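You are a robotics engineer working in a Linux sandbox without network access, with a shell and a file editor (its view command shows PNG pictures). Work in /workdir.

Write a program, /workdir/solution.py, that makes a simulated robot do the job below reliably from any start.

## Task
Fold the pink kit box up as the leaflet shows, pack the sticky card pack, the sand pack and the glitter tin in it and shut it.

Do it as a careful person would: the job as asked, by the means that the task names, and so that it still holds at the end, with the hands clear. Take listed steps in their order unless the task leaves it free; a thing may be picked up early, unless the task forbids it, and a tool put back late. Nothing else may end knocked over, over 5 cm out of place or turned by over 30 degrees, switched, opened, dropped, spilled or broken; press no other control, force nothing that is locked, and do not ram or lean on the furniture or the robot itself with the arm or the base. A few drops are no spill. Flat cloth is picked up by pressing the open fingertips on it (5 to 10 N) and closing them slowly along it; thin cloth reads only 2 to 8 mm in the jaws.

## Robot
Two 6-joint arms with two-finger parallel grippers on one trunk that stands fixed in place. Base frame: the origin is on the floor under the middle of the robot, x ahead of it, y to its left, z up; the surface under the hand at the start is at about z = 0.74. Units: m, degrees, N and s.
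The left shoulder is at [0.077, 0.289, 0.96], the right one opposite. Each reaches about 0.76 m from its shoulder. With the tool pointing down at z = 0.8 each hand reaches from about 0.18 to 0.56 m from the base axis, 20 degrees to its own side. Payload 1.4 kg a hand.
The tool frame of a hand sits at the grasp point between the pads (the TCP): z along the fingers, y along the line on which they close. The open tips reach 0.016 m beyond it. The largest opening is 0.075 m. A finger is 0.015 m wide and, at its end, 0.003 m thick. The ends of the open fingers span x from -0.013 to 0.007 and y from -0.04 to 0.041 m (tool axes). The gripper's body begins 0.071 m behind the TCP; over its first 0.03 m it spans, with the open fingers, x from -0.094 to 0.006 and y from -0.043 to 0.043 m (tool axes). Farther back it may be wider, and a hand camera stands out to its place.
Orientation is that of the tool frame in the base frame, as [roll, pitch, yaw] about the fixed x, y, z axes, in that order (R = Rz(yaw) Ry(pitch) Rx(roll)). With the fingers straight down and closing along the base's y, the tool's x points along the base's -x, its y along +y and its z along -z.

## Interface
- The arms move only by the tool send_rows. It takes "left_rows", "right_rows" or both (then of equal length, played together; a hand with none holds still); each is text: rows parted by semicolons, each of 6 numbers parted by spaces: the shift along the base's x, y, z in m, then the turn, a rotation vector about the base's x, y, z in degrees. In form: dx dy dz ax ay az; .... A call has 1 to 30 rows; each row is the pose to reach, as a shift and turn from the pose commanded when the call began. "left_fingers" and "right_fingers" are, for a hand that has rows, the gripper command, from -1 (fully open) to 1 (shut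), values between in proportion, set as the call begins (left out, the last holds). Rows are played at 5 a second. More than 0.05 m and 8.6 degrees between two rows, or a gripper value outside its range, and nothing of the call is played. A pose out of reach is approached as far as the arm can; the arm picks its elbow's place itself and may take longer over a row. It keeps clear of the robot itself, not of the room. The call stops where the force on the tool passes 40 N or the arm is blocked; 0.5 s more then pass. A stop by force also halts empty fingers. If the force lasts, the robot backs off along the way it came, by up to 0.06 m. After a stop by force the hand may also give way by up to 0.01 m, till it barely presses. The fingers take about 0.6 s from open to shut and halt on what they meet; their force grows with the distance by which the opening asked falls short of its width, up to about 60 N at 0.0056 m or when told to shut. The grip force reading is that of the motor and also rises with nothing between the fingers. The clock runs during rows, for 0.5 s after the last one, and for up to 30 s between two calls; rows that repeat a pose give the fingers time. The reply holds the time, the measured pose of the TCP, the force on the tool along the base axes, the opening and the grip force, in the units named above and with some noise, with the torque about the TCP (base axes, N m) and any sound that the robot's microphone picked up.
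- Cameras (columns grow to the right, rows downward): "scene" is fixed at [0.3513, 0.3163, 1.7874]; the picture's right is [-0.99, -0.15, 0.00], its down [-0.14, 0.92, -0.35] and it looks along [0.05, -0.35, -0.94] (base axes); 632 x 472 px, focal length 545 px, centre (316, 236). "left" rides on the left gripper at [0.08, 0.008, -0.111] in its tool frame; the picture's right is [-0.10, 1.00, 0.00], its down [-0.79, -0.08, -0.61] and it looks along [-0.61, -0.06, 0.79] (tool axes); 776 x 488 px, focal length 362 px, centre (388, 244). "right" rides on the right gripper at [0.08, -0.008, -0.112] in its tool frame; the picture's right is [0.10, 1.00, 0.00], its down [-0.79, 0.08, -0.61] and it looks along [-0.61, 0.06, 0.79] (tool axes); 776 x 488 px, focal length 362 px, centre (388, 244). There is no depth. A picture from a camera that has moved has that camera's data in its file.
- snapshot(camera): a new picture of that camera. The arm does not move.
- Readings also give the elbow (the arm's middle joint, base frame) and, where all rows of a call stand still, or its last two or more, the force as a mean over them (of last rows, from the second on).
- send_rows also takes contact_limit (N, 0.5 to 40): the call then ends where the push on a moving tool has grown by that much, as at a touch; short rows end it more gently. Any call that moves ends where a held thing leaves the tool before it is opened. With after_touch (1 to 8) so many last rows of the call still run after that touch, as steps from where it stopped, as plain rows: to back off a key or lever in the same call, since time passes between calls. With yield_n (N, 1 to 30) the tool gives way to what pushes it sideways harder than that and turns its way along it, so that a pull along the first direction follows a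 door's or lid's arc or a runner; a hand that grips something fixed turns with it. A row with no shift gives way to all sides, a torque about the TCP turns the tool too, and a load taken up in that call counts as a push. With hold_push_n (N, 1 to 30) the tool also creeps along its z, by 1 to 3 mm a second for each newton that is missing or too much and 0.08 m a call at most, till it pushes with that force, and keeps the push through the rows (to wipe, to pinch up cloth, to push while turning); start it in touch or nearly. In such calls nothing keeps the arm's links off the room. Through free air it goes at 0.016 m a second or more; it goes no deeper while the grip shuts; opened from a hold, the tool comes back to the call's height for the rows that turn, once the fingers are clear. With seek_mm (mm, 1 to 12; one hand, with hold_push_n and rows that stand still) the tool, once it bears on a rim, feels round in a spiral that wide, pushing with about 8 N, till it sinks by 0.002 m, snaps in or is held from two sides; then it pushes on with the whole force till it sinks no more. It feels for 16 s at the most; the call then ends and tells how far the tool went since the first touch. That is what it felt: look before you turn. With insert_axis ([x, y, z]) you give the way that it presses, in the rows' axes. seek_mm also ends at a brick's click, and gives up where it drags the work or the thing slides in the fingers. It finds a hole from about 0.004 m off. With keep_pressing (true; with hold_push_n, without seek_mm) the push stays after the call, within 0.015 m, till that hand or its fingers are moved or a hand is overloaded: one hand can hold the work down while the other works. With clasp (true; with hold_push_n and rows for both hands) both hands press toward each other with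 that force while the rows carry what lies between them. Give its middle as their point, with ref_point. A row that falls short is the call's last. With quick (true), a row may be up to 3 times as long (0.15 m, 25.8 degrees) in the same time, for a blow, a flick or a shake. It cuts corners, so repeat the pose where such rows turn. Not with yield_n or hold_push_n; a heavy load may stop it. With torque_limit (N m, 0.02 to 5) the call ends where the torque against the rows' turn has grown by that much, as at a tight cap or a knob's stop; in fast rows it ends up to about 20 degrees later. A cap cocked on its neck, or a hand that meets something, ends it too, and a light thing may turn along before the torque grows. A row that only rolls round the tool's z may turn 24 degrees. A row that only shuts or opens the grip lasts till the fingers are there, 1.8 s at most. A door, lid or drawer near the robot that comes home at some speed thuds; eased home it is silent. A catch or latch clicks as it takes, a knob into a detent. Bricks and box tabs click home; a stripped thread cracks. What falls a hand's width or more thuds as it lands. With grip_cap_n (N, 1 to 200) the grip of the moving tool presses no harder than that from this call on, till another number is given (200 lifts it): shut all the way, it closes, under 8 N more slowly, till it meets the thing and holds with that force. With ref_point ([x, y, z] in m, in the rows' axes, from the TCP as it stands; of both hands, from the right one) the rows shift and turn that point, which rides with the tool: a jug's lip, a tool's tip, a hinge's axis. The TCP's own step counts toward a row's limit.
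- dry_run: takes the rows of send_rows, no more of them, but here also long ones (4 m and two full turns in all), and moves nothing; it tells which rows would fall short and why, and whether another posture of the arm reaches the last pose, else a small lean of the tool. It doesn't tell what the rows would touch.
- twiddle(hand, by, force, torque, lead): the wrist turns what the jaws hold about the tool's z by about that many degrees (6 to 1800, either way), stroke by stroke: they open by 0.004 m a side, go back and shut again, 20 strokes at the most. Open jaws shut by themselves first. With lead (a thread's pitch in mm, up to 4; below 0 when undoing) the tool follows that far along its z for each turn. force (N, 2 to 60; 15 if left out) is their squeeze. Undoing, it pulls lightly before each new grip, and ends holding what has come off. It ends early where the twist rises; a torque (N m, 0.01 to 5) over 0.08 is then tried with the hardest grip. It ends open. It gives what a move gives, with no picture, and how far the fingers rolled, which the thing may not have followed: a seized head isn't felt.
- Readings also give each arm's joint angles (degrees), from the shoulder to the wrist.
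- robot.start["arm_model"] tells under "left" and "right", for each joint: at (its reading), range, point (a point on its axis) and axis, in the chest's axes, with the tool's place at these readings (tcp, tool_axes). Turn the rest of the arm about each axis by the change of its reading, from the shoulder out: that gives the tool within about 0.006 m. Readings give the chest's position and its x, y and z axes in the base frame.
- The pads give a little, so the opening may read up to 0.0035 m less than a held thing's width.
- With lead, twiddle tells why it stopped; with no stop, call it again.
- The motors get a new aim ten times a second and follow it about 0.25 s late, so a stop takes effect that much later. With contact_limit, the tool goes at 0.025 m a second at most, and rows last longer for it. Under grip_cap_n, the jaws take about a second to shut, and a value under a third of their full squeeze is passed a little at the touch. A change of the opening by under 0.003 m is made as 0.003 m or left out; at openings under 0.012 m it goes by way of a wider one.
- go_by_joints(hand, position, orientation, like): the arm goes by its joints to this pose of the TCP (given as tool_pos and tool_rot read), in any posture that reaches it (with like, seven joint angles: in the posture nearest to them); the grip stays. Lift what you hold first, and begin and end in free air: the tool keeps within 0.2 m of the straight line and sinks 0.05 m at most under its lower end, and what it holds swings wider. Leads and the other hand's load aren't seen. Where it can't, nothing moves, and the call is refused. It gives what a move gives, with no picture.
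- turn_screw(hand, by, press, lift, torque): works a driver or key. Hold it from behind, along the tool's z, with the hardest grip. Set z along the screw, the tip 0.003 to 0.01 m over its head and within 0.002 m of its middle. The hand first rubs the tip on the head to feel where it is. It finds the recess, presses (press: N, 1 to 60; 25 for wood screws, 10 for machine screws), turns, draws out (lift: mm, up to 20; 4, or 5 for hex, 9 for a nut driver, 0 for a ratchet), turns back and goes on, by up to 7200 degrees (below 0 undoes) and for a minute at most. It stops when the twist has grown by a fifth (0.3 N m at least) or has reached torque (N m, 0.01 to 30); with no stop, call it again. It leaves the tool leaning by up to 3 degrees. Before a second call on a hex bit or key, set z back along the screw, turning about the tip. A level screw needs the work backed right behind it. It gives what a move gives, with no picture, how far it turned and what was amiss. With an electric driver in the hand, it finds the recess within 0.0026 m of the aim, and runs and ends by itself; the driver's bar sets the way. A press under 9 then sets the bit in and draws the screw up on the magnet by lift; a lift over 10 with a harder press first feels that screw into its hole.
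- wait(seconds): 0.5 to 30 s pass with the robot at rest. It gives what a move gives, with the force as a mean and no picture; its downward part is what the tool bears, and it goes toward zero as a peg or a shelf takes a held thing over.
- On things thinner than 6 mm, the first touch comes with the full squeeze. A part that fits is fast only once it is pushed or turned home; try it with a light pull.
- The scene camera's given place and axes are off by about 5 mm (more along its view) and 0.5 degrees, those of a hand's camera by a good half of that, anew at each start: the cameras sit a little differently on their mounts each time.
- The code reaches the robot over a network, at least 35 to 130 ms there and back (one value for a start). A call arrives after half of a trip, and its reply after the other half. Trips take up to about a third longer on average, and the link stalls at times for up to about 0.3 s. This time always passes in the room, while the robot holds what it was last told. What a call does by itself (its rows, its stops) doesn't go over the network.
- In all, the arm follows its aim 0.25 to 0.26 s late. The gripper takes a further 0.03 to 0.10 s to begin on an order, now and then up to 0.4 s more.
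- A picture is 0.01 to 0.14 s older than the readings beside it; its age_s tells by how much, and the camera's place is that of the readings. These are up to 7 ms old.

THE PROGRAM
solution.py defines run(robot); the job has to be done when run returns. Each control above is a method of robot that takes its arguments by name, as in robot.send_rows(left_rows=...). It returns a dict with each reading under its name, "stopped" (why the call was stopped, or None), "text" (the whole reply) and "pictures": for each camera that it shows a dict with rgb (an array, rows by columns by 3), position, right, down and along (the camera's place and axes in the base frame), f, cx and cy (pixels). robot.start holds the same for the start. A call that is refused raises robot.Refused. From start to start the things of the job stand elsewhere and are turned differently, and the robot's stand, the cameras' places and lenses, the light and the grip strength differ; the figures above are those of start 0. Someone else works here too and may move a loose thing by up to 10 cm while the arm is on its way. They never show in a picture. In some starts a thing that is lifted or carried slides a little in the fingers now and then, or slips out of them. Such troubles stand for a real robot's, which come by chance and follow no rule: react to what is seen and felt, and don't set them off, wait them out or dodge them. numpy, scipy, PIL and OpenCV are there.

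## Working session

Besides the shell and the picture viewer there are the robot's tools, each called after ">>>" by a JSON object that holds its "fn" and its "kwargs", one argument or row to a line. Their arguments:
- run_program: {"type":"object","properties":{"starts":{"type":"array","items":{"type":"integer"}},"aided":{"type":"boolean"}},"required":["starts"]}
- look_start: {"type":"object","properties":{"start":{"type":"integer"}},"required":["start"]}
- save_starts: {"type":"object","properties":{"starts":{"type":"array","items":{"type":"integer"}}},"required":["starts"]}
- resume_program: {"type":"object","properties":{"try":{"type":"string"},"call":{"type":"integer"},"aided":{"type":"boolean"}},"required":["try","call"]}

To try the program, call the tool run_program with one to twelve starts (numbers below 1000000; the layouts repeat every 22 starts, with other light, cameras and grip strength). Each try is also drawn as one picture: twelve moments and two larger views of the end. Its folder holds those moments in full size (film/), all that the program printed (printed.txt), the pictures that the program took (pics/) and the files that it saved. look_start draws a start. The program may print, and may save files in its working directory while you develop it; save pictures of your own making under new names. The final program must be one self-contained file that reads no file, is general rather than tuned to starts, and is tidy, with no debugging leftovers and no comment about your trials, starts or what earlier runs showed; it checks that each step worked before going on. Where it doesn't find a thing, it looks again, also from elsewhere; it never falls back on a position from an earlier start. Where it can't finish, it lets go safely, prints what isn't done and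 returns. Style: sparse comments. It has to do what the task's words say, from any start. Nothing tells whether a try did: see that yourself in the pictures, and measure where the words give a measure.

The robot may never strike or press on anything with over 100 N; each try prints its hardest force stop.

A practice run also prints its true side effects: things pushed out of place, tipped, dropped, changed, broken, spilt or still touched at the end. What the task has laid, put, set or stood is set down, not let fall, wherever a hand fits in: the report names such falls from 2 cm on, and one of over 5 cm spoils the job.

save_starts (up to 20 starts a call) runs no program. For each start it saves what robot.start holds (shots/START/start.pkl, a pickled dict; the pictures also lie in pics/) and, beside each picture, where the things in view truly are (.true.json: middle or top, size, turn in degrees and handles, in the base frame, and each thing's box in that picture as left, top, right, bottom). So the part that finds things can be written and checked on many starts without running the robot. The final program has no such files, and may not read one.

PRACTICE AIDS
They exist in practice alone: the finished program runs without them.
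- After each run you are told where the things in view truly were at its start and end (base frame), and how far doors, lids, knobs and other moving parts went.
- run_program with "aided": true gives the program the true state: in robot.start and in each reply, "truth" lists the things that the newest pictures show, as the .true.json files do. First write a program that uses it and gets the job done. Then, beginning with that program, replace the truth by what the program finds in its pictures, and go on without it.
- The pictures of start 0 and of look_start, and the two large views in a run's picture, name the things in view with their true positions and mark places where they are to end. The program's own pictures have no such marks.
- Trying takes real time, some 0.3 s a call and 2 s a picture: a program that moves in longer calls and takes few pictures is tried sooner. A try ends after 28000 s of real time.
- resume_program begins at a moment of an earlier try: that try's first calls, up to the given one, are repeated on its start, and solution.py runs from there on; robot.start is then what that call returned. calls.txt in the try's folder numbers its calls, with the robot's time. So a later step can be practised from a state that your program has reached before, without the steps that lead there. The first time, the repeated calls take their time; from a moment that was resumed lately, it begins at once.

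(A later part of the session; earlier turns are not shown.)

>>> {"fn": "run_program", "kwargs": {
  "starts": [45,46,47,48,49,54,55,57,58,64,61,62],
  "aided": true
}}

```text
start 45: the program ran to its end; ended at 984 s after 713 calls; force stops 0; side effects: none; picture: runs/094_start45/film.png
truly, at the start (base frame, m): pink kit box middle [0.416, -0.038, 0.741], turned -92.0 degrees; sticky card pack middle [0.37, -0.352, 0.748], turned 7.0 degrees; pink kit box inside top [0.417, -0.038, 0.743], turned -92.0 degrees; sand pack middle [0.609, 0.262, 0.749], turned 132.0 degrees; glitter tin middle [0.383, 0.231, 0.749], turned -76.0 degrees; pink kit box right front ear middle [0.319, -0.134, 0.741], turned to -0.0 degrees (shut 90.0, open 0.0); pink kit box right side middle [0.413, -0.137, 0.741], turned to -0.0 degrees (shut 90.0, open 0.0); pink kit box front wall middle [0.324, -0.035, 0.741], turned to -0.0 degrees (shut 90.0, open 0.0); pink kit box right back ear middle [0.504, -0.139, 0.741], turned to 0.0 degrees (shut 90.0, open 0.0); pink kit box wall top middle [0.298, -0.035, 0.741], turned to -0.0 degrees (shut 90.0, open 0.0); pink kit box left front ear middle [0.324, 0.064, 0.741], turned to -0.0 degrees (shut 90.0, open 0.0); pink kit box inner wall middle [0.273, -0.034, 0.741], turned to 0.0 degrees (shut 90.0, open 0.0); pink kit box left side middle [0.419, 0.061, 0.741], turned to -0.0 degrees (shut 90.0, open 0.0); pink kit box back wall middle [0.507, -0.04, 0.741], turned to -0.0 degrees (shut 90.0, open 0.0); pink kit box right lid wing middle [0.594, -0.132, 0.741], turned to 0.0 degrees (shut 90.0, open 0.0); pink kit box left back ear middle [0.51, 0.058, 0.741], turned to 0.0 degrees (shut 90.0, open 0.0)
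truly, at the end (base frame, m): pink kit box inside top [0.416, -0.012, 0.743], turned -180.0 degrees; pink kit box back wall middle [0.416, -0.081, 0.764], turned to 87.4 degrees (shut 90.0, open 0.0); pink kit box wall top middle [0.415, 0.056, 0.787], turned to 80.7 degrees (shut 90.0, open 0.0); pink kit box front wall middle [0.415, 0.059, 0.764], turned to 89.4 degrees (shut 90.0, open 0.0); pink kit box inner wall middle [0.416, 0.052, 0.765], turned to 98.3 degrees (shut 90.0, open 0.0); pink kit box right lid wing middle [0.343, -0.016, 0.767], turned to 87.8 degrees (shut 90.0, open 0.0); pink kit box lid middle [0.416, -0.018, 0.784], turned to 94.8 degrees (shut 90.0, open 0.0); pink kit box right side middle [0.34, -0.011, 0.764], turned to 90.6 degrees (shut 90.0, open 0.0); pink kit box left side middle [0.493, -0.01, 0.764], turned to 89.6 degrees (shut 90.0, open 0.0)
truly, parts that move: pink kit box right front ear turns from 90 (shut) to 0 (open) degrees: -0 at the start, -30.7 to 157.2 on the way, 89.6 at the end; pink kit box right side turns from 90 (shut) to 0 (open) degrees: -0 at the start, -0 to 149.4 on the way, 90.6 at the end; pink kit box front wall turns from 90 (shut) to 0 (open) degrees: -0 at the start, -0 to 90.6 on the way, 89.4 at the end; pink kit box right back ear turns from 90 (shut) to 0 (open) degrees: 0 at the start, -31.3 to 162.9 on the way, 89.9 at the end; pink kit box wall top turns from 90 (shut) to 0 (open) degrees: -0 at the start, -0 to 94.7 on the way, 80.7 at the end; pink kit box left front ear turns from 90 (shut) to 0 (open) degrees: -0 at the start, -30.8 to 159.4 on the way, 89.6 at the end; pink kit box inner wall turns from 90 (shut) to 0 (open) degrees: 0 at the start, 0 to 106.9 on the way, 98.3 at the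 end; pink kit box left side turns from 90 (shut) to 0 (open) degrees: -0 at the start, -0 to 149.3 on the way, 89.6 at the end

start 46: the program ran to its end; ended at 1015 s after 727 calls; force stops 0; side effects: none; picture: runs/094_start46/film.png
truly, at the start (base frame, m): pink kit box middle [0.457, 0.055, 0.741], turned -57.0 degrees; sticky card pack middle [0.555, -0.267, 0.748], turned -3.0 degrees; pink kit box inside top [0.458, 0.056, 0.743], turned -57.0 degrees; sand pack middle [0.287, 0.194, 0.749], turned 179.0 degrees; glitter tin middle [0.408, 0.306, 0.749], turned -127.0 degrees; pink kit box inner wall middle [0.336, -0.022, 0.741], turned to 0.0 degrees (shut 90.0, open 0.0); pink kit box wall top middle [0.358, -0.008, 0.741], turned to -0.0 degrees (shut 90.0, open 0.0); pink kit box right front ear middle [0.431, -0.079, 0.741], turned to -0.0 degrees (shut 90.0, open 0.0); pink kit box front wall middle [0.38, 0.006, 0.741], turned to -0.0 degrees (shut 90.0, open 0.0); pink kit box left front ear middle [0.324, 0.088, 0.741], turned to -0.0 degrees (shut 90.0, open 0.0); pink kit box left side middle [0.403, 0.139, 0.741], turned to -0.0 degrees (shut 90.0, open 0.0); pink kit box right side middle [0.511, -0.028, 0.741], turned to -0.0 degrees (shut 90.0, open 0.0); pink kit box left back ear middle [0.48, 0.188, 0.741], turned to 0.0 degrees (shut 90.0, open 0.0); pink kit box back wall middle [0.534, 0.105, 0.741], turned to -0.0 degrees (shut 90.0, open 0.0); pink kit box right back ear middle [0.587, 0.021, 0.741], turned to 0.0 degrees (shut 90.0, open 0.0); pink kit box left lid wing middle [0.561, 0.228, 0.741], turned to 0.0 degrees (shut 90.0, open 0.0)
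truly, at the end (base frame, m): pink kit box inside top [0.414, -0.006, 0.743], turned -179.0 degrees; pink kit box wall top middle [0.413, 0.062, 0.787], turned to 80.1 degrees (shut 90.0, open 0.0); pink kit box back wall middle [0.416, -0.075, 0.764], turned to 87.3 degrees (shut 90.0, open 0.0); pink kit box front wall middle [0.413, 0.065, 0.764], turned to 89.4 degrees (shut 90.0, open 0.0); pink kit box inner wall middle [0.413, 0.058, 0.765], turned to 98.9 degrees (shut 90.0, open 0.0); pink kit box right lid wing middle [0.342, -0.011, 0.768], turned to 87.7 degrees (shut 90.0, open 0.0); pink kit box lid middle [0.415, -0.011, 0.785], turned to 93.9 degrees (shut 90.0, open 0.0); pink kit box right side middle [0.338, -0.006, 0.764], turned to 89.4 degrees (shut 90.0, open 0.0); pink kit box left side middle [0.491, -0.002, 0.764], turned to 89.4 degrees (shut 90.0, open 0.0)
truly, parts that move: pink kit box inner wall turns from 90 (shut) to 0 (open) degrees: 0 at the start, 0 to 106.2 on the way, 98.9 at the end; pink kit box wall top turns from 90 (shut) to 0 (open) degrees: -0 at the start, -0 to 95.9 on the way, 80.1 at the end; pink kit box right front ear turns from 90 (shut) to 0 (open) degrees: -0 at the start, -28.6 to 158 on the way, 89.6 at the end; pink kit box front wall turns from 90 (shut) to 0 (open) degrees: -0 at the start, -0 to 90.6 on the way, 89.4 at the end; pink kit box left front ear turns from 90 (shut) to 0 (open) degrees: -0 at the start, -30.2 to 156.7 on the way, 89.6 at the end; pink kit box left side turns from 90 (shut) to 0 (open) degrees: -0 at the start, -0 to 149.3 on the way, 89.4 at the end; pink kit box right side turns from 90 (shut) to 0 (open) degrees: -0 at the start, -0 to 148.9 on the way, 89.4 at the end;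 pink kit box left back ear turns from 90 (shut) to 0 (open) degrees: 0 at the start, -30.7 to 159.4 on the way, 89.3 at the end
Trouble: the sand pack has been moved

start 47: the program ran to its end; ended at 1082 s after 744 calls; force stops 0; side effects: none; picture: runs/094_start47/film.png
truly, at the start (base frame, m): pink kit box middle [0.337, -0.063, 0.741], turned -117.0 degrees; sticky card pack middle [0.31, -0.341, 0.748], turned -173.0 degrees; pink kit box inside top [0.339, -0.063, 0.743], turned -117.0 degrees; sand pack middle [0.358, 0.359, 0.749], turned 105.0 degrees; glitter tin middle [0.582, 0.167, 0.749], turned 111.0 degrees; pink kit box front wall middle [0.256, -0.02, 0.741], turned to -0.0 degrees (shut 90.0, open 0.0); pink kit box right front ear middle [0.208, -0.107, 0.741], turned to -0.0 degrees (shut 90.0, open 0.0); pink kit box wall top middle [0.233, -0.009, 0.741], turned to -0.0 degrees (shut 90.0, open 0.0); pink kit box right side middle [0.292, -0.151, 0.741], turned to -0.0 degrees (shut 90.0, open 0.0); pink kit box inner wall middle [0.21, 0.003, 0.741], turned to 0.0 degrees (shut 90.0, open 0.0); pink kit box left front ear middle [0.299, 0.069, 0.741], turned to -0.0 degrees (shut 90.0, open 0.0); pink kit box back wall middle [0.419, -0.105, 0.741], turned to -0.0 degrees (shut 90.0, open 0.0); pink kit box right back ear middle [0.373, -0.192, 0.741], turned to 0.0 degrees (shut 90.0, open 0.0); pink kit box left side middle [0.383, 0.026, 0.741], turned to -0.0 degrees (shut 90.0, open 0.0); pink kit box left back ear middle [0.464, -0.016, 0.741], turned to 0.0 degrees (shut 90.0, open 0.0); pink kit box lid middle [0.496, -0.144, 0.741], turned to 0.0 degrees (shut 90.0, open 0.0)
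truly, at the end (base frame, m): pink kit box inside top [0.417, -0.009, 0.743], turned -180.0 degrees; pink kit box back wall middle [0.418, -0.077, 0.764], turned to 87.5 degrees (shut 90.0, open 0.0); pink kit box wall top middle [0.417, 0.059, 0.787], turned to 78.9 degrees (shut 90.0, open 0.0); pink kit box front wall middle [0.417, 0.062, 0.764], turned to 89.5 degrees (shut 90.0, open 0.0); pink kit box inner wall middle [0.417, 0.055, 0.766], turned to 100.0 degrees (shut 90.0, open 0.0); pink kit box lid flap middle [0.417, 0.051, 0.765], turned to 85.6 degrees (shut 90.0, open 0.0); pink kit box lid middle [0.417, -0.014, 0.785], turned to 94.1 degrees (shut 90.0, open 0.0); pink kit box right lid wing middle [0.345, -0.012, 0.768], turned to 87.6 degrees (shut 90.0, open 0.0); pink kit box right side middle [0.341, -0.007, 0.764], turned to 89.4 degrees (shut 90.0, open 0.0); pink kit box left side middle [0.494, -0.007, 0.764], turned to 89.4 degrees (shut 90.0, open 0.0)
truly, parts that move: pink kit box front wall turns from 90 (shut) to 0 (open) degrees: -0 at the start, -0 to 90.6 on the way, 89.5 at the end; pink kit box right front ear turns from 90 (shut) to 0 (open) degrees: -0 at the start, -30.2 to 159.7 on the way, 89.6 at the end; pink kit box wall top turns from 90 (shut) to 0 (open) degrees: -0 at the start, -0 to 93.7 on the way, 78.9 at the end; pink kit box right side turns from 90 (shut) to 0 (open) degrees: -0 at the start, -0 to 149.2 on the way, 89.4 at the end; pink kit box inner wall turns from 90 (shut) to 0 (open) degrees: 0 at the start, 0 to 110.3 on the way, 100 at the end; pink kit box left front ear turns from 90 (shut) to 0 (open) degrees: -0 at the start, -32.5 to 155.7 on the way, 89.6 at the end; pink kit box back wall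 turns from 90 (shut) to 0 (open) degrees: -0 at the start, -0.9 to 90.6 on the way, 87.5 at the end; pink kit box right back ear turns from 90 (shut) to 0 (open) degrees: 0 at the start, -30.7 to 163.5 on the way, 89.6 at the end
Trouble: stopped in row 11 (left hand): the held thing left the tool; the commanded pose is now the measured one

start 48: the program ran to its end; ended at 1087 s after 751 calls; force stops 0; side effects: none; picture: runs/094_start48/film.png
truly, at the start (base frame, m): pink kit box middle [0.506, -0.074, 0.741], turned -25.0 degrees; sticky card pack middle [0.385, -0.335, 0.748], turned 134.0 degrees; pink kit box inside top [0.507, -0.073, 0.743], turned -25.0 degrees; sand pack middle [0.619, 0.318, 0.749], turned 172.0 degrees; glitter tin middle [0.529, 0.271, 0.749], turned -115.0 degrees; pink kit box left front ear middle [0.376, -0.117, 0.741], turned to -0.0 degrees (shut 90.0, open 0.0); pink kit box left side middle [0.417, -0.032, 0.741], turned to -0.0 degrees (shut 90.0, open 0.0); pink kit box inner wall middle [0.445, -0.203, 0.741], turned to 0.0 degrees (shut 90.0, open 0.0); pink kit box wall top middle [0.456, -0.18, 0.741], turned to -0.0 degrees (shut 90.0, open 0.0); pink kit box front wall middle [0.467, -0.157, 0.741], turned to -0.0 degrees (shut 90.0, open 0.0); pink kit box left back ear middle [0.456, 0.051, 0.741], turned to 0.0 degrees (shut 90.0, open 0.0); pink kit box back wall middle [0.546, 0.009, 0.741], turned to -0.0 degrees (shut 90.0, open 0.0); pink kit box right front ear middle [0.555, -0.202, 0.741], turned to -0.0 degrees (shut 90.0, open 0.0); pink kit box left lid wing middle [0.504, 0.127, 0.741], turned to 0.0 degrees (shut 90.0, open 0.0); pink kit box right side middle [0.596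, -0.117, 0.741], turned to -0.0 degrees (shut 90.0, open 0.0)
truly, at the end (base frame, m): pink kit box inside top [0.417, -0.009, 0.743], turned -180.0 degrees; pink kit box wall top middle [0.416, 0.059, 0.787], turned to 79.3 degrees (shut 90.0, open 0.0); pink kit box back wall middle [0.417, -0.076, 0.764], turned to 90.0 degrees (shut 90.0, open 0.0); pink kit box front wall middle [0.416, 0.062, 0.764], turned to 89.5 degrees (shut 90.0, open 0.0); pink kit box inner wall middle [0.416, 0.055, 0.766], turned to 99.6 degrees (shut 90.0, open 0.0); pink kit box right lid wing middle [0.344, -0.01, 0.768], turned to 87.5 degrees (shut 90.0, open 0.0); pink kit box lid middle [0.417, -0.012, 0.785], turned to 91.5 degrees (shut 90.0, open 0.0); pink kit box right side middle [0.34, -0.007, 0.764], turned to 89.3 degrees (shut 90.0, open 0.0); pink kit box left side middle [0.493, -0.006, 0.764], turned to 89.2 degrees (shut 90.0, open 0.0)
truly, parts that move: pink kit box left front ear turns from 90 (shut) to 0 (open) degrees: -0 at the start, -32 to 155.9 on the way, 89.6 at the end; pink kit box left side turns from 90 (shut) to 0 (open) degrees: -0 at the start, -0 to 149.6 on the way, 89.2 at the end; pink kit box inner wall turns from 90 (shut) to 0 (open) degrees: 0 at the start, 0 to 109.8 on the way, 99.6 at the end; pink kit box wall top turns from 90 (shut) to 0 (open) degrees: -0 at the start, -0 to 92.9 on the way, 79.3 at the end; pink kit box front wall turns from 90 (shut) to 0 (open) degrees: -0 at the start, -0 to 90.7 on the way, 89.5 at the end; pink kit box left back ear turns from 90 (shut) to 0 (open) degrees: 0 at the start, -32.6 to 157.4 on the way, 89.6 at the end; pink kit box back wall turns from 90 (shut) to 0 (open) degrees: -0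 at the start, -0.7 to 90.6 on the way, 90 at the end; pink kit box right front ear turns from 90 (shut) to 0 (open) degrees: -0 at the start, -29.3 to 160.6 on the way, 89.6 at the end

start 49: the program ran to its end; ended at 1020 s after 682 calls; force stops 0; side effects: none; picture: runs/094_start49/film.png
truly, at the start (base frame, m): pink kit box middle [0.474, 0.082, 0.741], turned 131.0 degrees; sticky card pack middle [0.524, -0.185, 0.748], turned 169.0 degrees; pink kit box inside top [0.472, 0.081, 0.743], turned 131.0 degrees; sand pack middle [0.502, 0.346, 0.749], turned 119.0 degrees; glitter tin middle [0.271, 0.233, 0.749], turned 71.0 degrees; pink kit box right lid wing middle [0.279, 0.03, 0.741], turned to 0.0 degrees (shut 90.0, open 0.0); pink kit box lid flap middle [0.278, -0.089, 0.741], turned to 0.0 degrees (shut 90.0, open 0.0); pink kit box lid middle [0.339, -0.035, 0.741], turned to 0.0 degrees (shut 90.0, open 0.0); pink kit box right back ear middle [0.34, 0.097, 0.741], turned to 0.0 degrees (shut 90.0, open 0.0); pink kit box back wall middle [0.405, 0.022, 0.741], turned to -0.0 degrees (shut 90.0, open 0.0); pink kit box left lid wing middle [0.396, -0.104, 0.741], turned to 0.0 degrees (shut 90.0, open 0.0); pink kit box right side middle [0.408, 0.157, 0.741], turned to -0.0 degrees (shut 90.0, open 0.0); pink kit box right front ear middle [0.48, 0.219, 0.741], turned to -0.0 degrees (shut 90.0, open 0.0); pink kit box left back ear middle [0.47, -0.052, 0.741], turned to 0.0 degrees (shut 90.0, open 0.0); pink kit box left side middle [0.539, 0.007, 0.741], turned to -0.0 degrees (shut 90.0, open 0.0); pink kit box front wall middle [0.543, 0.142, 0.741], turned to -0.0 degrees (shut 90.0, open 0.0)
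truly, at the end (base frame, m): pink kit box inside top [0.415, -0.017, 0.743], turned -180.0 degrees; pink kit box back wall middle [0.415, -0.085, 0.764], turned to 87.2 degrees (shut 90.0, open 0.0); pink kit box wall top middle [0.415, 0.051, 0.787], turned to 78.7 degrees (shut 90.0, open 0.0); pink kit box front wall middle [0.415, 0.054, 0.764], turned to 89.5 degrees (shut 90.0, open 0.0); pink kit box inner wall middle [0.415, 0.047, 0.766], turned to 100.2 degrees (shut 90.0, open 0.0); pink kit box right lid wing middle [0.342, -0.02, 0.768], turned to 87.6 degrees (shut 90.0, open 0.0); pink kit box lid middle [0.415, -0.022, 0.785], turned to 93.8 degrees (shut 90.0, open 0.0); pink kit box right side middle [0.338, -0.015, 0.764], turned to 89.4 degrees (shut 90.0, open 0.0); pink kit box left side middle [0.491, -0.015, 0.764], turned to 89.4 degrees (shut 90.0, open 0.0)
truly, parts that move: pink kit box right lid wing turns from 90 (shut) to 0 (open) degrees: 0 at the start, 0 to 154.1 on the way, 87.6 at the end; pink kit box lid flap turns from 90 (shut) to 0 (open) degrees: 0 at the start, -14 to 121.9 on the way, 85.8 at the end; pink kit box lid turns from 90 (shut) to 0 (open) degrees: 0 at the start, -2.4 to 93.8 on the way, 93.8 at the end; pink kit box right back ear turns from 90 (shut) to 0 (open) degrees: 0 at the start, -32.7 to 161.9 on the way, 89.3 at the end; pink kit box back wall turns from 90 (shut) to 0 (open) degrees: -0 at the start, -0.8 to 90.6 on the way, 87.2 at the end; pink kit box left lid wing turns from 90 (shut) to 0 (open) degrees: 0 at the start, 0 to 154.3 on the way, 87.7 at the end; pink kit box right side turns from 90 (shut) to 0 (open) degrees: -0 at the start, -0 to 149.8 on the way, 89.4 at the end; pink kit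 box right front ear turns from 90 (shut) to 0 (open) degrees: -0 at the start, -32.2 to 156.4 on the way, 89.6 at the end
Trouble: the sand pack has been moved

start 54: the program ran to its end; ended at 1023 s after 739 calls; force stops 0; side effects: none; picture: runs/094_start54/film.png
truly, at the start (base frame, m): pink kit box middle [0.395, -0.048, 0.741], turned 69.0 degrees; sticky card pack middle [0.284, -0.226, 0.748], turned 124.0 degrees; pink kit box inside top [0.393, -0.048, 0.743], turned 69.0 degrees; sand pack middle [0.308, 0.267, 0.749], turned -37.0 degrees; glitter tin middle [0.645, 0.271, 0.749], turned -159.0 degrees; pink kit box left back ear middle [0.274, -0.107, 0.741], turned to 0.0 degrees (shut 90.0, open 0.0); pink kit box back wall middle [0.31, -0.015, 0.741], turned to -0.0 degrees (shut 90.0, open 0.0); pink kit box left side middle [0.359, -0.141, 0.741], turned to -0.0 degrees (shut 90.0, open 0.0); pink kit box left lid wing middle [0.194, -0.065, 0.741], turned to 0.0 degrees (shut 90.0, open 0.0); pink kit box lid middle [0.229, 0.017, 0.741], turned to -0.0 degrees (shut 90.0, open 0.0); pink kit box front wall middle [0.481, -0.082, 0.741], turned to -0.0 degrees (shut 90.0, open 0.0); pink kit box left front ear middle [0.447, -0.175, 0.741], turned to -0.0 degrees (shut 90.0, open 0.0); pink kit box right back ear middle [0.346, 0.077, 0.741], turned to 0.0 degrees (shut 90.0, open 0.0); pink kit box right lid wing middle [0.259, 0.1, 0.741], turned to 0.0 degrees (shut 90.0, open 0.0); pink kit box right side middle [0.431, 0.044, 0.741], turned to -0.0 degrees (shut 90.0, open 0.0); pink kit box wall top middle [0.505, -0.091, 0.741], turned to -0.0 degrees (shut 90.0, open 0.0)
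truly, at the end (base frame, m): pink kit box back wall middle [0.419, -0.076, 0.764], turned to 88.4 degrees (shut 90.0, open 0.0); pink kit box wall top middle [0.42, 0.059, 0.787], turned to 80.0 degrees (shut 90.0, open 0.0); pink kit box front wall middle [0.42, 0.063, 0.764], turned to 89.4 degrees (shut 90.0, open 0.0); pink kit box inner wall middle [0.42, 0.056, 0.765], turned to 99.0 degrees (shut 90.0, open 0.0); pink kit box lid middle [0.42, -0.013, 0.785], turned to 93.0 degrees (shut 90.0, open 0.0); pink kit box right lid wing middle [0.347, -0.01, 0.768], turned to 87.5 degrees (shut 90.0, open 0.0); pink kit box right side middle [0.343, -0.006, 0.764], turned to 89.3 degrees (shut 90.0, open 0.0); pink kit box left side middle [0.496, -0.008, 0.764], turned to 89.3 degrees (shut 90.0, open 0.0)
truly, parts that move: pink kit box left back ear turns from 90 (shut) to 0 (open) degrees: 0 at the start, -31 to 162 on the way, 91.5 at the end; pink kit box back wall turns from 90 (shut) to 0 (open) degrees: -0 at the start, -0.7 to 90.6 on the way, 88.4 at the end; pink kit box left side turns from 90 (shut) to 0 (open) degrees: -0 at the start, -0 to 149.2 on the way, 89.3 at the end; pink kit box left lid wing turns from 90 (shut) to 0 (open) degrees: 0 at the start, 0 to 154.6 on the way, 87.7 at the end; pink kit box lid turns from 90 (shut) to 0 (open) degrees: -0 at the start, -0.1 to 93 on the way, 93 at the end; pink kit box front wall turns from 90 (shut) to 0 (open) degrees: -0 at the start, -0 to 90.6 on the way, 89.4 at the end; pink kit box left front ear turns from 90 (shut) to 0 (open) degrees: -0 at the start, -30.4 to 159.6 on the way, 90.2 at the end; pink kit box right back ear turns from 90 (shut) to 0 (open) degrees: 0 at the start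, -31.4 to 157.7 on the way, 89.4 at the end
Trouble: the sand pack has been moved

start 55: the program ran to its end; ended at 1046 s after 723 calls; force stops 0; side effects: none; picture: runs/094_start55/film.png
truly, at the start (base frame, m): pink kit box middle [0.396, -0.165, 0.741], turned 69.0 degrees; sticky card pack middle [0.274, -0.375, 0.748], turned 80.0 degrees; pink kit box inside top [0.394, -0.164, 0.743], turned 69.0 degrees; sand pack middle [0.57, 0.288, 0.749], turned -148.0 degrees; glitter tin middle [0.389, 0.078, 0.749], turned -154.0 degrees; pink kit box left side middle [0.361, -0.257, 0.741], turned to -0.0 degrees (shut 90.0, open 0.0); pink kit box left back ear middle [0.276, -0.225, 0.741], turned to 0.0 degrees (shut 90.0, open 0.0); pink kit box back wall middle [0.31, -0.132, 0.741], turned to -0.0 degrees (shut 90.0, open 0.0); pink kit box left front ear middle [0.449, -0.291, 0.741], turned to -0.0 degrees (shut 90.0, open 0.0); pink kit box front wall middle [0.482, -0.197, 0.741], turned to -0.0 degrees (shut 90.0, open 0.0); pink kit box wall top middle [0.506, -0.207, 0.741], turned to -0.0 degrees (shut 90.0, open 0.0); pink kit box left lid wing middle [0.195, -0.183, 0.741], turned to 0.0 degrees (shut 90.0, open 0.0); pink kit box right side middle [0.431, -0.072, 0.741], turned to -0.0 degrees (shut 90.0, open 0.0); pink kit box lid middle [0.229, -0.101, 0.741], turned to -0.0 degrees (shut 90.0, open 0.0); pink kit box inner wall middle [0.53, -0.216, 0.741], turned to 0.0 degrees (shut 90.0, open 0.0); pink kit box right back ear middle [0.346, -0.04, 0.741], turned to 0.0 degrees (shut 90.0, open 0.0)
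truly, at the end (base frame, m): pink kit box inside top [0.403, -0.009, 0.743], turned 179.0 degrees; pink kit box wall top middle [0.404, 0.059, 0.787], turned to 80.6 degrees (shut 90.0, open 0.0); pink kit box back wall middle [0.402, -0.077, 0.764], turned to 89.1 degrees (shut 90.0, open 0.0); pink kit box front wall middle [0.404, 0.062, 0.764], turned to 89.4 degrees (shut 90.0, open 0.0); pink kit box inner wall middle [0.404, 0.055, 0.765], turned to 98.4 degrees (shut 90.0, open 0.0); pink kit box lid flap middle [0.404, 0.051, 0.765], turned to 87.4 degrees (shut 90.0, open 0.0); pink kit box lid middle [0.403, -0.013, 0.785], turned to 92.6 degrees (shut 90.0, open 0.0); pink kit box right lid wing middle [0.33, -0.01, 0.768], turned to 87.6 degrees (shut 90.0, open 0.0); pink kit box right side middle [0.326, -0.006, 0.764], turned to 89.3 degrees (shut 90.0, open 0.0); pink kit box left side middle [0.48, -0.008, 0.764], turned to 89.3 degrees (shut 90.0, open 0.0)
truly, parts that move: pink kit box left side turns from 90 (shut) to 0 (open) degrees: -0 at the start, -0 to 149 on the way, 89.3 at the end; pink kit box left back ear turns from 90 (shut) to 0 (open) degrees: 0 at the start, -30 to 160.7 on the way, 89.6 at the end; pink kit box back wall turns from 90 (shut) to 0 (open) degrees: -0 at the start, -0.8 to 90.6 on the way, 89.1 at the end; pink kit box left front ear turns from 90 (shut) to 0 (open) degrees: -0 at the start, -29.5 to 152.6 on the way, 89.6 at the end; pink kit box front wall turns from 90 (shut) to 0 (open) degrees: -0 at the start, -0 to 90.6 on the way, 89.4 at the end; pink kit box wall top turns from 90 (shut) to 0 (open) degrees: -0 at the start, -0 to 95.2 on the way, 80.6 at the end; pink kit box left lid wing turns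 from 90 (shut) to 0 (open) degrees: 0 at the start, 0 to 154 on the way, 87.6 at the end; pink kit box right side turns from 90 (shut) to 0 (open) degrees: -0 at the start, -0 to 149.4 on the way, 89.3 at the end
Trouble: the sand pack has been moved

start 57: the program ran to its end; ended at 1124 s after 765 calls; force stops 0; side effects: none; picture: runs/094_start57/film.png
truly, at the start (base frame, m): pink kit box middle [0.397, -0.122, 0.741], turned 29.0 degrees; sticky card pack middle [0.344, -0.379, 0.748], turned -118.0 degrees; pink kit box inside top [0.397, -0.12, 0.743], turned 29.0 degrees; sand pack middle [0.558, 0.171, 0.749], turned 156.0 degrees; glitter tin middle [0.424, 0.172, 0.749], turned 86.0 degrees; pink kit box left front ear middle [0.357, -0.253, 0.741], turned to -0.0 degrees (shut 90.0, open 0.0); pink kit box left side middle [0.311, -0.17, 0.741], turned to -0.0 degrees (shut 90.0, open 0.0); pink kit box front wall middle [0.442, -0.202, 0.741], turned to -0.0 degrees (shut 90.0, open 0.0); pink kit box wall top middle [0.455, -0.224, 0.741], turned to -0.0 degrees (shut 90.0, open 0.0); pink kit box inner wall middle [0.468, -0.247, 0.741], turned to 0.0 degrees (shut 90.0, open 0.0); pink kit box left back ear middle [0.267, -0.091, 0.741], turned to 0.0 degrees (shut 90.0, open 0.0); pink kit box back wall middle [0.353, -0.042, 0.741], turned to -0.0 degrees (shut 90.0, open 0.0); pink kit box right front ear middle [0.53, -0.156, 0.741], turned to -0.0 degrees (shut 90.0, open 0.0); pink kit box right side middle [0.484, -0.073, 0.741], turned to -0.0 degrees (shut 90.0, open 0.0); pink kit box left lid wing middle [0.231, -0.008, 0.741], turned to 0.0 degrees (shut 90.0, open 0.0); pink kit box right back ear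 middle [0.439, 0.006, 0.741], turned to 0.0 degrees (shut 90.0, open 0.0)
truly, at the end (base frame, m): pink kit box inside top [0.417, -0.006, 0.743], turned -180.0 degrees; pink kit box wall top middle [0.416, 0.062, 0.787], turned to 80.5 degrees (shut 90.0, open 0.0); pink kit box front wall middle [0.416, 0.065, 0.764], turned to 89.4 degrees (shut 90.0, open 0.0); pink kit box back wall middle [0.417, -0.075, 0.764], turned to 87.3 degrees (shut 90.0, open 0.0); pink kit box inner wall middle [0.416, 0.058, 0.765], turned to 98.5 degrees (shut 90.0, open 0.0); pink kit box lid middle [0.417, -0.011, 0.785], turned to 94.2 degrees (shut 90.0, open 0.0); pink kit box right lid wing middle [0.344, -0.01, 0.768], turned to 87.7 degrees (shut 90.0, open 0.0); pink kit box right side middle [0.341, -0.005, 0.764], turned to 90.2 degrees (shut 90.0, open 0.0); pink kit box left side middle [0.494, -0.004, 0.764], turned to 89.4 degrees (shut 90.0, open 0.0)
truly, parts that move: pink kit box left front ear turns from 90 (shut) to 0 (open) degrees: -0 at the start, -32.5 to 153.8 on the way, 90.1 at the end; pink kit box left side turns from 90 (shut) to 0 (open) degrees: -0 at the start, -0 to 149.8 on the way, 89.4 at the end; pink kit box front wall turns from 90 (shut) to 0 (open) degrees: -0 at the start, -0 to 90.7 on the way, 89.4 at the end; pink kit box wall top turns from 90 (shut) to 0 (open) degrees: -0 at the start, -0 to 95.7 on the way, 80.5 at the end; pink kit box inner wall turns from 90 (shut) to 0 (open) degrees: 0 at the start, 0 to 107.3 on the way, 98.5 at the end; pink kit box left back ear turns from 90 (shut) to 0 (open) degrees: 0 at the start, -33.1 to 162.4 on the way, 89.3 at the end; pink kit box back wall turns from 90 (shut) to 0 (open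) degrees: -0 at the start, -0.8 to 90.6 on the way, 87.3 at the end; pink kit box right front ear turns from 90 (shut) to 0 (open) degrees: -0 at the start, -28.1 to 156.6 on the way, 89.6 at the end
Trouble: the sand pack has been moved

start 58: the program ran to its end; ended at 977 s after 686 calls; force stops 0; side effects: none; picture: runs/094_start58/film.png
truly, at the start (base frame, m): pink kit box middle [0.481, 0.011, 0.741], turned -132.0 degrees; sticky card pack middle [0.416, -0.276, 0.748], turned -107.0 degrees; pink kit box inside top [0.482, 0.01, 0.743], turned -132.0 degrees; sand pack middle [0.563, 0.223, 0.749], turned -113.0 degrees; glitter tin middle [0.612, 0.354, 0.749], turned 155.0 degrees; pink kit box right side middle [0.414, -0.063, 0.741], turned to -0.0 degrees (shut 90.0, open 0.0); pink kit box right front ear middle [0.344, 0.001, 0.741], turned to -0.0 degrees (shut 90.0, open 0.0); pink kit box right back ear middle [0.482, -0.124, 0.741], turned to 0.0 degrees (shut 90.0, open 0.0); pink kit box inner wall middle [0.374, 0.107, 0.741], turned to 0.0 degrees (shut 90.0, open 0.0); pink kit box wall top middle [0.393, 0.09, 0.741], turned to -0.0 degrees (shut 90.0, open 0.0); pink kit box front wall middle [0.413, 0.072, 0.741], turned to -0.0 degrees (shut 90.0, open 0.0); pink kit box left front ear middle [0.477, 0.148, 0.741], turned to -0.0 degrees (shut 90.0, open 0.0); pink kit box back wall middle [0.549, -0.051, 0.741], turned to -0.0 degrees (shut 90.0, open 0.0); pink kit box right lid wing middle [0.556, -0.176, 0.741], turned to 0.0 degrees (shut 90.0, open 0.0); pink kit box left side middle [0.547, 0.085, 0.741], turned to -0.0 degrees (shut 90.0, open 0.0); pink kit box lid middle [0.613, -0.108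, 0.741], turned to 0.0 degrees (shut 90.0, open 0.0)
truly, at the end (base frame, m): pink kit box inside top [0.418, -0.006, 0.743], turned -179.0 degrees; pink kit box wall top middle [0.417, 0.061, 0.787], turned to 86.2 degrees (shut 90.0, open 0.0); pink kit box back wall middle [0.418, -0.074, 0.764], turned to 89.6 degrees (shut 90.0, open 0.0); pink kit box front wall middle [0.417, 0.065, 0.764], turned to 89.3 degrees (shut 90.0, open 0.0); pink kit box inner wall middle [0.417, 0.058, 0.765], turned to 92.9 degrees (shut 90.0, open 0.0); pink kit box right lid wing middle [0.345, -0.008, 0.768], turned to 87.5 degrees (shut 90.0, open 0.0); pink kit box lid middle [0.418, -0.01, 0.785], turned to 92.0 degrees (shut 90.0, open 0.0); pink kit box right side middle [0.341, -0.005, 0.764], turned to 89.3 degrees (shut 90.0, open 0.0); pink kit box left side middle [0.494, -0.004, 0.764], turned to 89.3 degrees (shut 90.0, open 0.0)
truly, parts that move: pink kit box right side turns from 90 (shut) to 0 (open) degrees: -0 at the start, -0 to 149.3 on the way, 89.3 at the end; pink kit box right front ear turns from 90 (shut) to 0 (open) degrees: -0 at the start, -30.6 to 157.4 on the way, 89.6 at the end; pink kit box right back ear turns from 90 (shut) to 0 (open) degrees: 0 at the start, -31.1 to 161.4 on the way, 90.7 at the end; pink kit box inner wall turns from 90 (shut) to 0 (open) degrees: 0 at the start, 0 to 106.3 on the way, 92.9 at the end; pink kit box wall top turns from 90 (shut) to 0 (open) degrees: -0 at the start, -0 to 95.7 on the way, 86.2 at the end; pink kit box front wall turns from 90 (shut) to 0 (open) degrees: -0 at the start, -0 to 90.6 on the way, 89.3 at the end; pink kit box left front ear turns from 90 (shut) to 0 (open) degrees: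 -0 at the start, -33.8 to 156.8 on the way, 89.6 at the end; pink kit box back wall turns from 90 (shut) to 0 (open) degrees: -0 at the start, -0.9 to 90.6 on the way, 89.6 at the end

start 64: the program ran to its end; ended at 1095 s after 767 calls; force stops 0; side effects: none; picture: runs/094_start64/film.png
truly, at the start (base frame, m): pink kit box middle [0.417, -0.015, 0.741], turned 107.0 degrees; sticky card pack middle [0.363, -0.315, 0.748], turned -85.0 degrees; pink kit box inside top [0.415, -0.015, 0.743], turned 107.0 degrees; sand pack middle [0.249, 0.199, 0.749], turned -101.0 degrees; glitter tin middle [0.417, 0.258, 0.749], turned -19.0 degrees; pink kit box right side middle [0.388, 0.08, 0.741], turned to -0.0 degrees (shut 90.0, open 0.0); pink kit box lid middle [0.247, -0.067, 0.741], turned to 0.0 degrees (shut 90.0, open 0.0); pink kit box back wall middle [0.329, -0.042, 0.741], turned to -0.0 degrees (shut 90.0, open 0.0); pink kit box left lid wing middle [0.27, -0.153, 0.741], turned to 0.0 degrees (shut 90.0, open 0.0); pink kit box right front ear middle [0.478, 0.108, 0.741], turned to -0.0 degrees (shut 90.0, open 0.0); pink kit box right back ear middle [0.301, 0.053, 0.741], turned to 0.0 degrees (shut 90.0, open 0.0); pink kit box lid flap middle [0.168, -0.092, 0.741], turned to 0.0 degrees (shut 90.0, open 0.0); pink kit box right lid wing middle [0.218, 0.017, 0.741], turned to 0.0 degrees (shut 90.0, open 0.0); pink kit box left back ear middle [0.359, -0.136, 0.741], turned to 0.0 degrees (shut 90.0, open 0.0); pink kit box left side middle [0.446, -0.109, 0.741], turned to -0.0 degrees (shut 90.0, open 0.0); pink kit box front wall middle [0.505, 0.012, 0.741], turned to -0.0 degrees (shut 90.0, open 0.0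)
truly, at the end (base frame, m): pink kit box wall top middle [0.421, 0.06, 0.787], turned to 78.9 degrees (shut 90.0, open 0.0); pink kit box back wall middle [0.42, -0.076, 0.764], turned to 89.0 degrees (shut 90.0, open 0.0); pink kit box front wall middle [0.421, 0.063, 0.764], turned to 89.5 degrees (shut 90.0, open 0.0); pink kit box inner wall middle [0.421, 0.056, 0.766], turned to 100.0 degrees (shut 90.0, open 0.0); pink kit box lid middle [0.421, -0.012, 0.784], turned to 93.1 degrees (shut 90.0, open 0.0); pink kit box right lid wing middle [0.348, -0.009, 0.767], turned to 87.6 degrees (shut 90.0, open 0.0); pink kit box right side middle [0.344, -0.006, 0.764], turned to 89.4 degrees (shut 90.0, open 0.0); pink kit box left side middle [0.498, -0.007, 0.764], turned to 89.5 degrees (shut 90.0, open 0.0)
truly, parts that move: pink kit box right side turns from 90 (shut) to 0 (open) degrees: -0 at the start, -0 to 149 on the way, 89.4 at the end; pink kit box lid turns from 90 (shut) to 0 (open) degrees: 0 at the start, -2.4 to 93.1 on the way, 93.1 at the end; pink kit box back wall turns from 90 (shut) to 0 (open) degrees: -0 at the start, -0.9 to 90.6 on the way, 89 at the end; pink kit box left lid wing turns from 90 (shut) to 0 (open) degrees: 0 at the start, 0 to 154 on the way, 87.6 at the end; pink kit box right front ear turns from 90 (shut) to 0 (open) degrees: -0 at the start, -29.4 to 158 on the way, 89.6 at the end; pink kit box right back ear turns from 90 (shut) to 0 (open) degrees: 0 at the start, -30 to 157.3 on the way, 90 at the end; pink kit box lid flap turns from 90 (shut) to 0 (open) degrees: 0 at the start, -13.8 to 121.7 on the way, 86.9 at the end; pink kit box right lid wing turns from 90 (shut) to 0 (open) degrees: 0 at the start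, 0 to 153.8 on the way, 87.6 at the end

start 61: the program ran to its end; ended at 839 s after 512 calls; force stops 0; side effects: none; picture: runs/094_start61/film.png
truly, at the start (base frame, m): pink kit box middle [0.483, -0.165, 0.741], turned -11.0 degrees; sticky card pack middle [0.376, -0.447, 0.748], turned -148.0 degrees; pink kit box inside top [0.483, -0.163, 0.743], turned -11.0 degrees; sand pack middle [0.451, 0.235, 0.749], turned -87.0 degrees; glitter tin middle [0.524, 0.25, 0.749], turned -32.0 degrees; pink kit box left front ear middle [0.367, -0.238, 0.741], turned to -0.0 degrees (shut 90.0, open 0.0); pink kit box left side middle [0.386, -0.145, 0.741], turned to -0.0 degrees (shut 90.0, open 0.0); pink kit box front wall middle [0.465, -0.255, 0.741], turned to -0.0 degrees (shut 90.0, open 0.0); pink kit box wall top middle [0.46, -0.28, 0.741], turned to -0.0 degrees (shut 90.0, open 0.0); pink kit box inner wall middle [0.455, -0.305, 0.741], turned to 0.0 degrees (shut 90.0, open 0.0); pink kit box left back ear middle [0.404, -0.056, 0.741], turned to 0.0 degrees (shut 90.0, open 0.0); pink kit box back wall middle [0.501, -0.075, 0.741], turned to -0.0 degrees (shut 90.0, open 0.0); pink kit box left lid wing middle [0.432, 0.03, 0.741], turned to 0.0 degrees (shut 90.0, open 0.0); pink kit box right front ear middle [0.562, -0.277, 0.741], turned to -0.0 degrees (shut 90.0, open 0.0); pink kit box right side middle [0.58, -0.184, 0.741], turned to -0.0 degrees (shut 90.0, open 0.0); pink kit box lid middle [0.518, 0.01, 0.741], turned to 0.0 degrees (shut 90.0, open 0.0)
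truly, at the end (base frame, m): pink kit box middle [0.483, -0.165, 0.741], turned -11.0 degrees; sticky card pack middle [0.376, -0.447, 0.748], turned -148.0 degrees; pink kit box inside top [0.483, -0.163, 0.743], turned -11.0 degrees; sand pack middle [0.451, 0.235, 0.749], turned -87.0 degrees; glitter tin middle [0.524, 0.25, 0.749], turned -32.0 degrees; pink kit box left front ear middle [0.367, -0.238, 0.741], turned to -0.0 degrees (shut 90.0, open 0.0); pink kit box inner wall middle [0.455, -0.305, 0.741], turned to 0.0 degrees (shut 90.0, open 0.0); pink kit box wall top middle [0.46, -0.28, 0.741], turned to -0.0 degrees (shut 90.0, open 0.0); pink kit box front wall middle [0.465, -0.255, 0.741], turned to -0.0 degrees (shut 90.0, open 0.0); pink kit box left side middle [0.386, -0.145, 0.741], turned to -0.0 degrees (shut 90.0, open 0.0); pink kit box right front ear middle [0.562, -0.277, 0.741], turned to -0.0 degrees (shut 90.0, open 0.0); pink kit box left back ear middle [0.404, -0.056, 0.741], turned to 0.0 degrees (shut 90.0, open 0.0); pink kit box right side middle [0.58, -0.184, 0.741], turned to -0.0 degrees (shut 90.0, open 0.0); pink kit box back wall middle [0.501, -0.075, 0.741], turned to -0.0 degrees (shut 90.0, open 0.0); pink kit box left lid wing middle [0.432, 0.03, 0.741], turned to 0.0 degrees (shut 90.0, open 0.0); pink kit box lid flap middle [0.534, 0.09, 0.741], turned to 0.0 degrees (shut 90.0, open 0.0)
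truly, parts that move: pink kit box left front ear turns from 90 (shut) to 0 (open) degrees: -0 at the start, -0 to -0 on the way, -0 at the end; pink kit box left side turns from 90 (shut) to 0 (open) degrees: -0 at the start, -0 to -0 on the way, -0 at the end; pink kit box front wall turns from 90 (shut) to 0 (open) degrees: -0 at the start, -0 to -0 on the way, -0 at the end; pink kit box wall top turns from 90 (shut) to 0 (open) degrees: -0 at the start, -0 to -0 on the way, -0 at the end; pink kit box inner wall turns from 90 (shut) to 0 (open) degrees: 0 at the start, 0 to 0 on the way, 0 at the end; pink kit box left back ear turns from 90 (shut) to 0 (open) degrees: 0 at the start, 0 to 0 on the way, 0 at the end; pink kit box back wall turns from 90 (shut) to 0 (open) degrees: -0 at the start, -0 to -0 on the way, -0 at the end; pink kit box left lid wing turns from 90 (shut) to 0 (open) degrees: 0 at the start, 0 to 0 on the way, 0 at the end
Trouble: the sand pack isn't seen
Trouble: the sand pack isn't seen
Trouble: the sand pack isn't seen
Trouble: the sand pack isn't seen

start 62: the program ran to its end; ended at 1006 s after 727 calls; force stops 0; side effects: none; picture: runs/094_start62/film.png
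truly, at the start (base frame, m): pink kit box middle [0.361, -0.016, 0.741], turned -93.0 degrees; sticky card pack middle [0.449, -0.207, 0.748], turned -98.0 degrees; pink kit box inside top [0.362, -0.016, 0.743], turned -93.0 degrees; sand pack middle [0.411, 0.198, 0.749], turned 11.0 degrees; glitter tin middle [0.61, 0.144, 0.749], turned 32.0 degrees; pink kit box right side middle [0.355, -0.115, 0.741], turned to -0.0 degrees (shut 90.0, open 0.0); pink kit box right front ear middle [0.261, -0.11, 0.741], turned to -0.0 degrees (shut 90.0, open 0.0); pink kit box front wall middle [0.269, -0.011, 0.741], turned to -0.0 degrees (shut 90.0, open 0.0); pink kit box wall top middle [0.243, -0.01, 0.741], turned to -0.0 degrees (shut 90.0, open 0.0); pink kit box right back ear middle [0.446, -0.12, 0.741], turned to 0.0 degrees (shut 90.0, open 0.0); pink kit box inner wall middle [0.218, -0.008, 0.741], turned to 0.0 degrees (shut 90.0, open 0.0); pink kit box back wall middle [0.452, -0.022, 0.741], turned to -0.0 degrees (shut 90.0, open 0.0); pink kit box left front ear middle [0.272, 0.088, 0.741], turned to -0.0 degrees (shut 90.0, open 0.0); pink kit box left side middle [0.366, 0.083, 0.741], turned to -0.0 degrees (shut 90.0, open 0.0); pink kit box right lid wing middle [0.537, -0.115, 0.741], turned to 0.0 degrees (shut 90.0, open 0.0); pink kit box lid middle [0.539, -0.026, 0.741], turned to 0.0 degrees (shut 90.0, open 0.0)
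truly, at the end (base frame, m): pink kit box inside top [0.418, -0.013, 0.743], turned -179.0 degrees; pink kit box wall top middle [0.417, 0.055, 0.787], turned to 79.9 degrees (shut 90.0, open 0.0); pink kit box back wall middle [0.419, -0.081, 0.764], turned to 89.5 degrees (shut 90.0, open 0.0); pink kit box front wall middle [0.417, 0.058, 0.764], turned to 89.4 degrees (shut 90.0, open 0.0); pink kit box inner wall middle [0.417, 0.051, 0.765], turned to 99.0 degrees (shut 90.0, open 0.0); pink kit box right lid wing middle [0.345, -0.016, 0.767], turned to 87.6 degrees (shut 90.0, open 0.0); pink kit box lid middle [0.418, -0.017, 0.784], turned to 92.5 degrees (shut 90.0, open 0.0); pink kit box right side middle [0.341, -0.012, 0.764], turned to 89.4 degrees (shut 90.0, open 0.0); pink kit box left side middle [0.495, -0.011, 0.764], turned to 89.4 degrees (shut 90.0, open 0.0)
truly, parts that move: pink kit box right side turns from 90 (shut) to 0 (open) degrees: -0 at the start, -0 to 149.6 on the way, 89.4 at the end; pink kit box right front ear turns from 90 (shut) to 0 (open) degrees: -0 at the start, -31.7 to 158.9 on the way, 89.6 at the end; pink kit box front wall turns from 90 (shut) to 0 (open) degrees: -0 at the start, -0 to 90.6 on the way, 89.4 at the end; pink kit box wall top turns from 90 (shut) to 0 (open) degrees: -0 at the start, -0 to 96.6 on the way, 79.9 at the end; pink kit box right back ear turns from 90 (shut) to 0 (open) degrees: 0 at the start, -32.3 to 160.6 on the way, 89.5 at the end; pink kit box inner wall turns from 90 (shut) to 0 (open) degrees: 0 at the start, 0 to 106.8 on the way, 99 at the end; pink kit box back wall turns from 90 (shut) to 0 (open) degrees: -0 at the start, -0.8 to 90.6 on the way, 89.5 at the end;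 pink kit box left front ear turns from 90 (shut) to 0 (open) degrees: -0 at the start, -34.3 to 158 on the way, 89.6 at the end
Trouble: the sticky card pack has gone from its place
```

```bash
cd /workdir && python3 sm.py 094 | grep -oE "^## .*|!!! .*|\[#[^]]*\]|STOP.*|press_tabs[^|]*|APART-?[0-9]+|SHORT.*" | cut -c1-130 | tr '\n' ' ' | sed 's/## /\n## /g' | sed 's/STOP row . (left hand): the held thing left the tool/LEFTTOOL/g' | cut -c1-900; echo; grep spot runs/094_start61/out.txt | head -20
```

```text
## 094_start45 LEFTTOOL (click click) | #401 raise_back fw=90 wt=82 bw=35 | #434 wings llw=154>89 bw= 
## 094_start46 LEFTTOOL LEFTTOOL (click click) | #422 raise_back bw=35 | #455 wings llw=154>89 bw=32 | #491 wi !!! FAILED  the sand pack has been moved pack:2152>transfer:2081 
## 094_start47 LEFTTOOL LEFTTOOL (click click) | #419 raise_back bw=35 | #452 wings llw=154>89 bw=33 lf=-1 | # STOP row 11 (left hand): the held thing left the tool !!! FAILED  stop pack:2152>transfer:2092>move:368>play:448 [#730 slr err -2 2 -0 wt+10] [#733 l err -1 0 -0 wt+10 iw-10] [#744 slr err -1 2 -0 wt+10 iw-10] 
## 094_start48 LEFTTOOL LEFTTOOL (click click) | #452 raise_back bw=35 | #485 wings llw=153>89 bw=34 lf=-4 | # 
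## 094_start49 !!! FAILED  the sand pack has been moved clear_table:2135>park:2115>transfer:2081 LEFTTOOL LEFTTOOL (click click) | #389 raise_back bw=35 | #418 wings llw=154>89 lf=-1 bw=32 | # 
## 094_start54 !!! FAILED  the sand pack has been moved clear_table:2135>park:2115>transfer:2081 [#108 spot scp None NONE] [#113 spot scp left NONE] LEFTTOOL (click click) | #439 raise_back bw=35 | #472 wings llw=154>89 bw=32 lf=-4 | # 
## 094_start55 LEFTTOOL LEFTTOOL (click click) | #416 raise_back bw=35 | #449 wings llw=154>89 bw=32 | #483 wi !!! FAILED  the sand pack has been moved pack:2152>transfer:2081 
## 094_start57 [#228 slr err -1 0 -1 ls-11] LEFTTOOL LEFTTOOL LEFTTOOL LEFTTOOL (click click) | #442 raise_back bw=35 | #471 wings llw=154>89 bw=34 lf=-5 | # !!! FAILED  the sand pack has been moved pack:2152>transfer:2081 
## 094_start58 LEFTTOOL LEFTTOOL (click click) | #388 raise_back bw=35 | #421 wings bw=32 llw=154>89 lf=-1 | # 
## 094_start61 [#67 spot sp None NONE] [#72 spot sp left NONE] [#77 spot sp left NONE] [#82 spot sp right NONE] [#87 spot sp left NONE] [#92 spot sp right NONE] [#97 spot sp left NONE] [#102 spot sp left NONE] [#107 spot sp right NONE] [#112 spot sp left NONE] [#117 spot sp right NONE] [#120 spot sp None NONE] [#125 spot sp left NONE] [#130 spot sp left NONE] [#135 spot sp right NONE] [#140 spot sp left NONE] [#145 spot sp right NONE] [#150 spot sp left NONE] [#155 spot sp left NONE] [#160 spot sp right NONE] [#165 spot sp left NONE] [#170 spot sp right NONE] !!! FAILED  the sand pack isn't seen clear_table:2133>locate:2000 [#179 spot sp None NONE] [#184 spot sp left NONE] [#189 spot sp left NONE] [#194 spot sp right NONE] [#199 spot sp left NONE] [#204 spot sp right NONE] [#209 spot sp left NONE] [#214 spot sp left NONE] [#219 spot sp right NONE]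 [#224 spot sp left NONE] [#229 spot sp r
## 094_start62 [#65 spot sp None NONE] LEFTTOOL (click click) | #414 raise_back bw=35 | #447 wings llw=154>89 bw=33 lf=-1 | # !!! FAILED  the sticky card pack has gone from its place pack:2152>transfer:2084 
## 094_start64 [#100 spot scp None NONE] [#105 spot scp left NONE] [#110 spot scp left NONE] [#186 slr err -1 -9 -0 ] [#225 slr err -1 -10 -0 ] [#287 slr err -9 -1 1 ] [#310 slr err -9 -1 1 ] [#333 slr err -10 -2 1 ] [#352 slr err -9 -1 0 ] [#374 slr err -8 -2 0 ] [#396 slr err -9 -2 1 ] LEFTTOOL LEFTTOOL [#457 slr err -10 -1 1 wt-10] | #458 press_tabs wt=80 iw=98 (click click) [#4 

#67 spot sp None NONE 
#72 spot sp left NONE 
#77 spot sp left NONE 
#82 spot sp right NONE 
#87 spot sp left NONE 
#92 spot sp right NONE 
#97 spot sp left NONE 
#102 spot sp left NONE 
#107 spot sp right NONE 
#112 spot sp left NONE 
#117 spot sp right NONE 
#120 spot sp None NONE 
#125 spot sp left NONE 
#130 spot sp left NONE 
#135 spot sp right NONE 
#140 spot sp left NONE 
#145 spot sp right NONE 
#150 spot sp left NONE 
#155 spot sp left NONE 
#160 spot sp right NONE 
```

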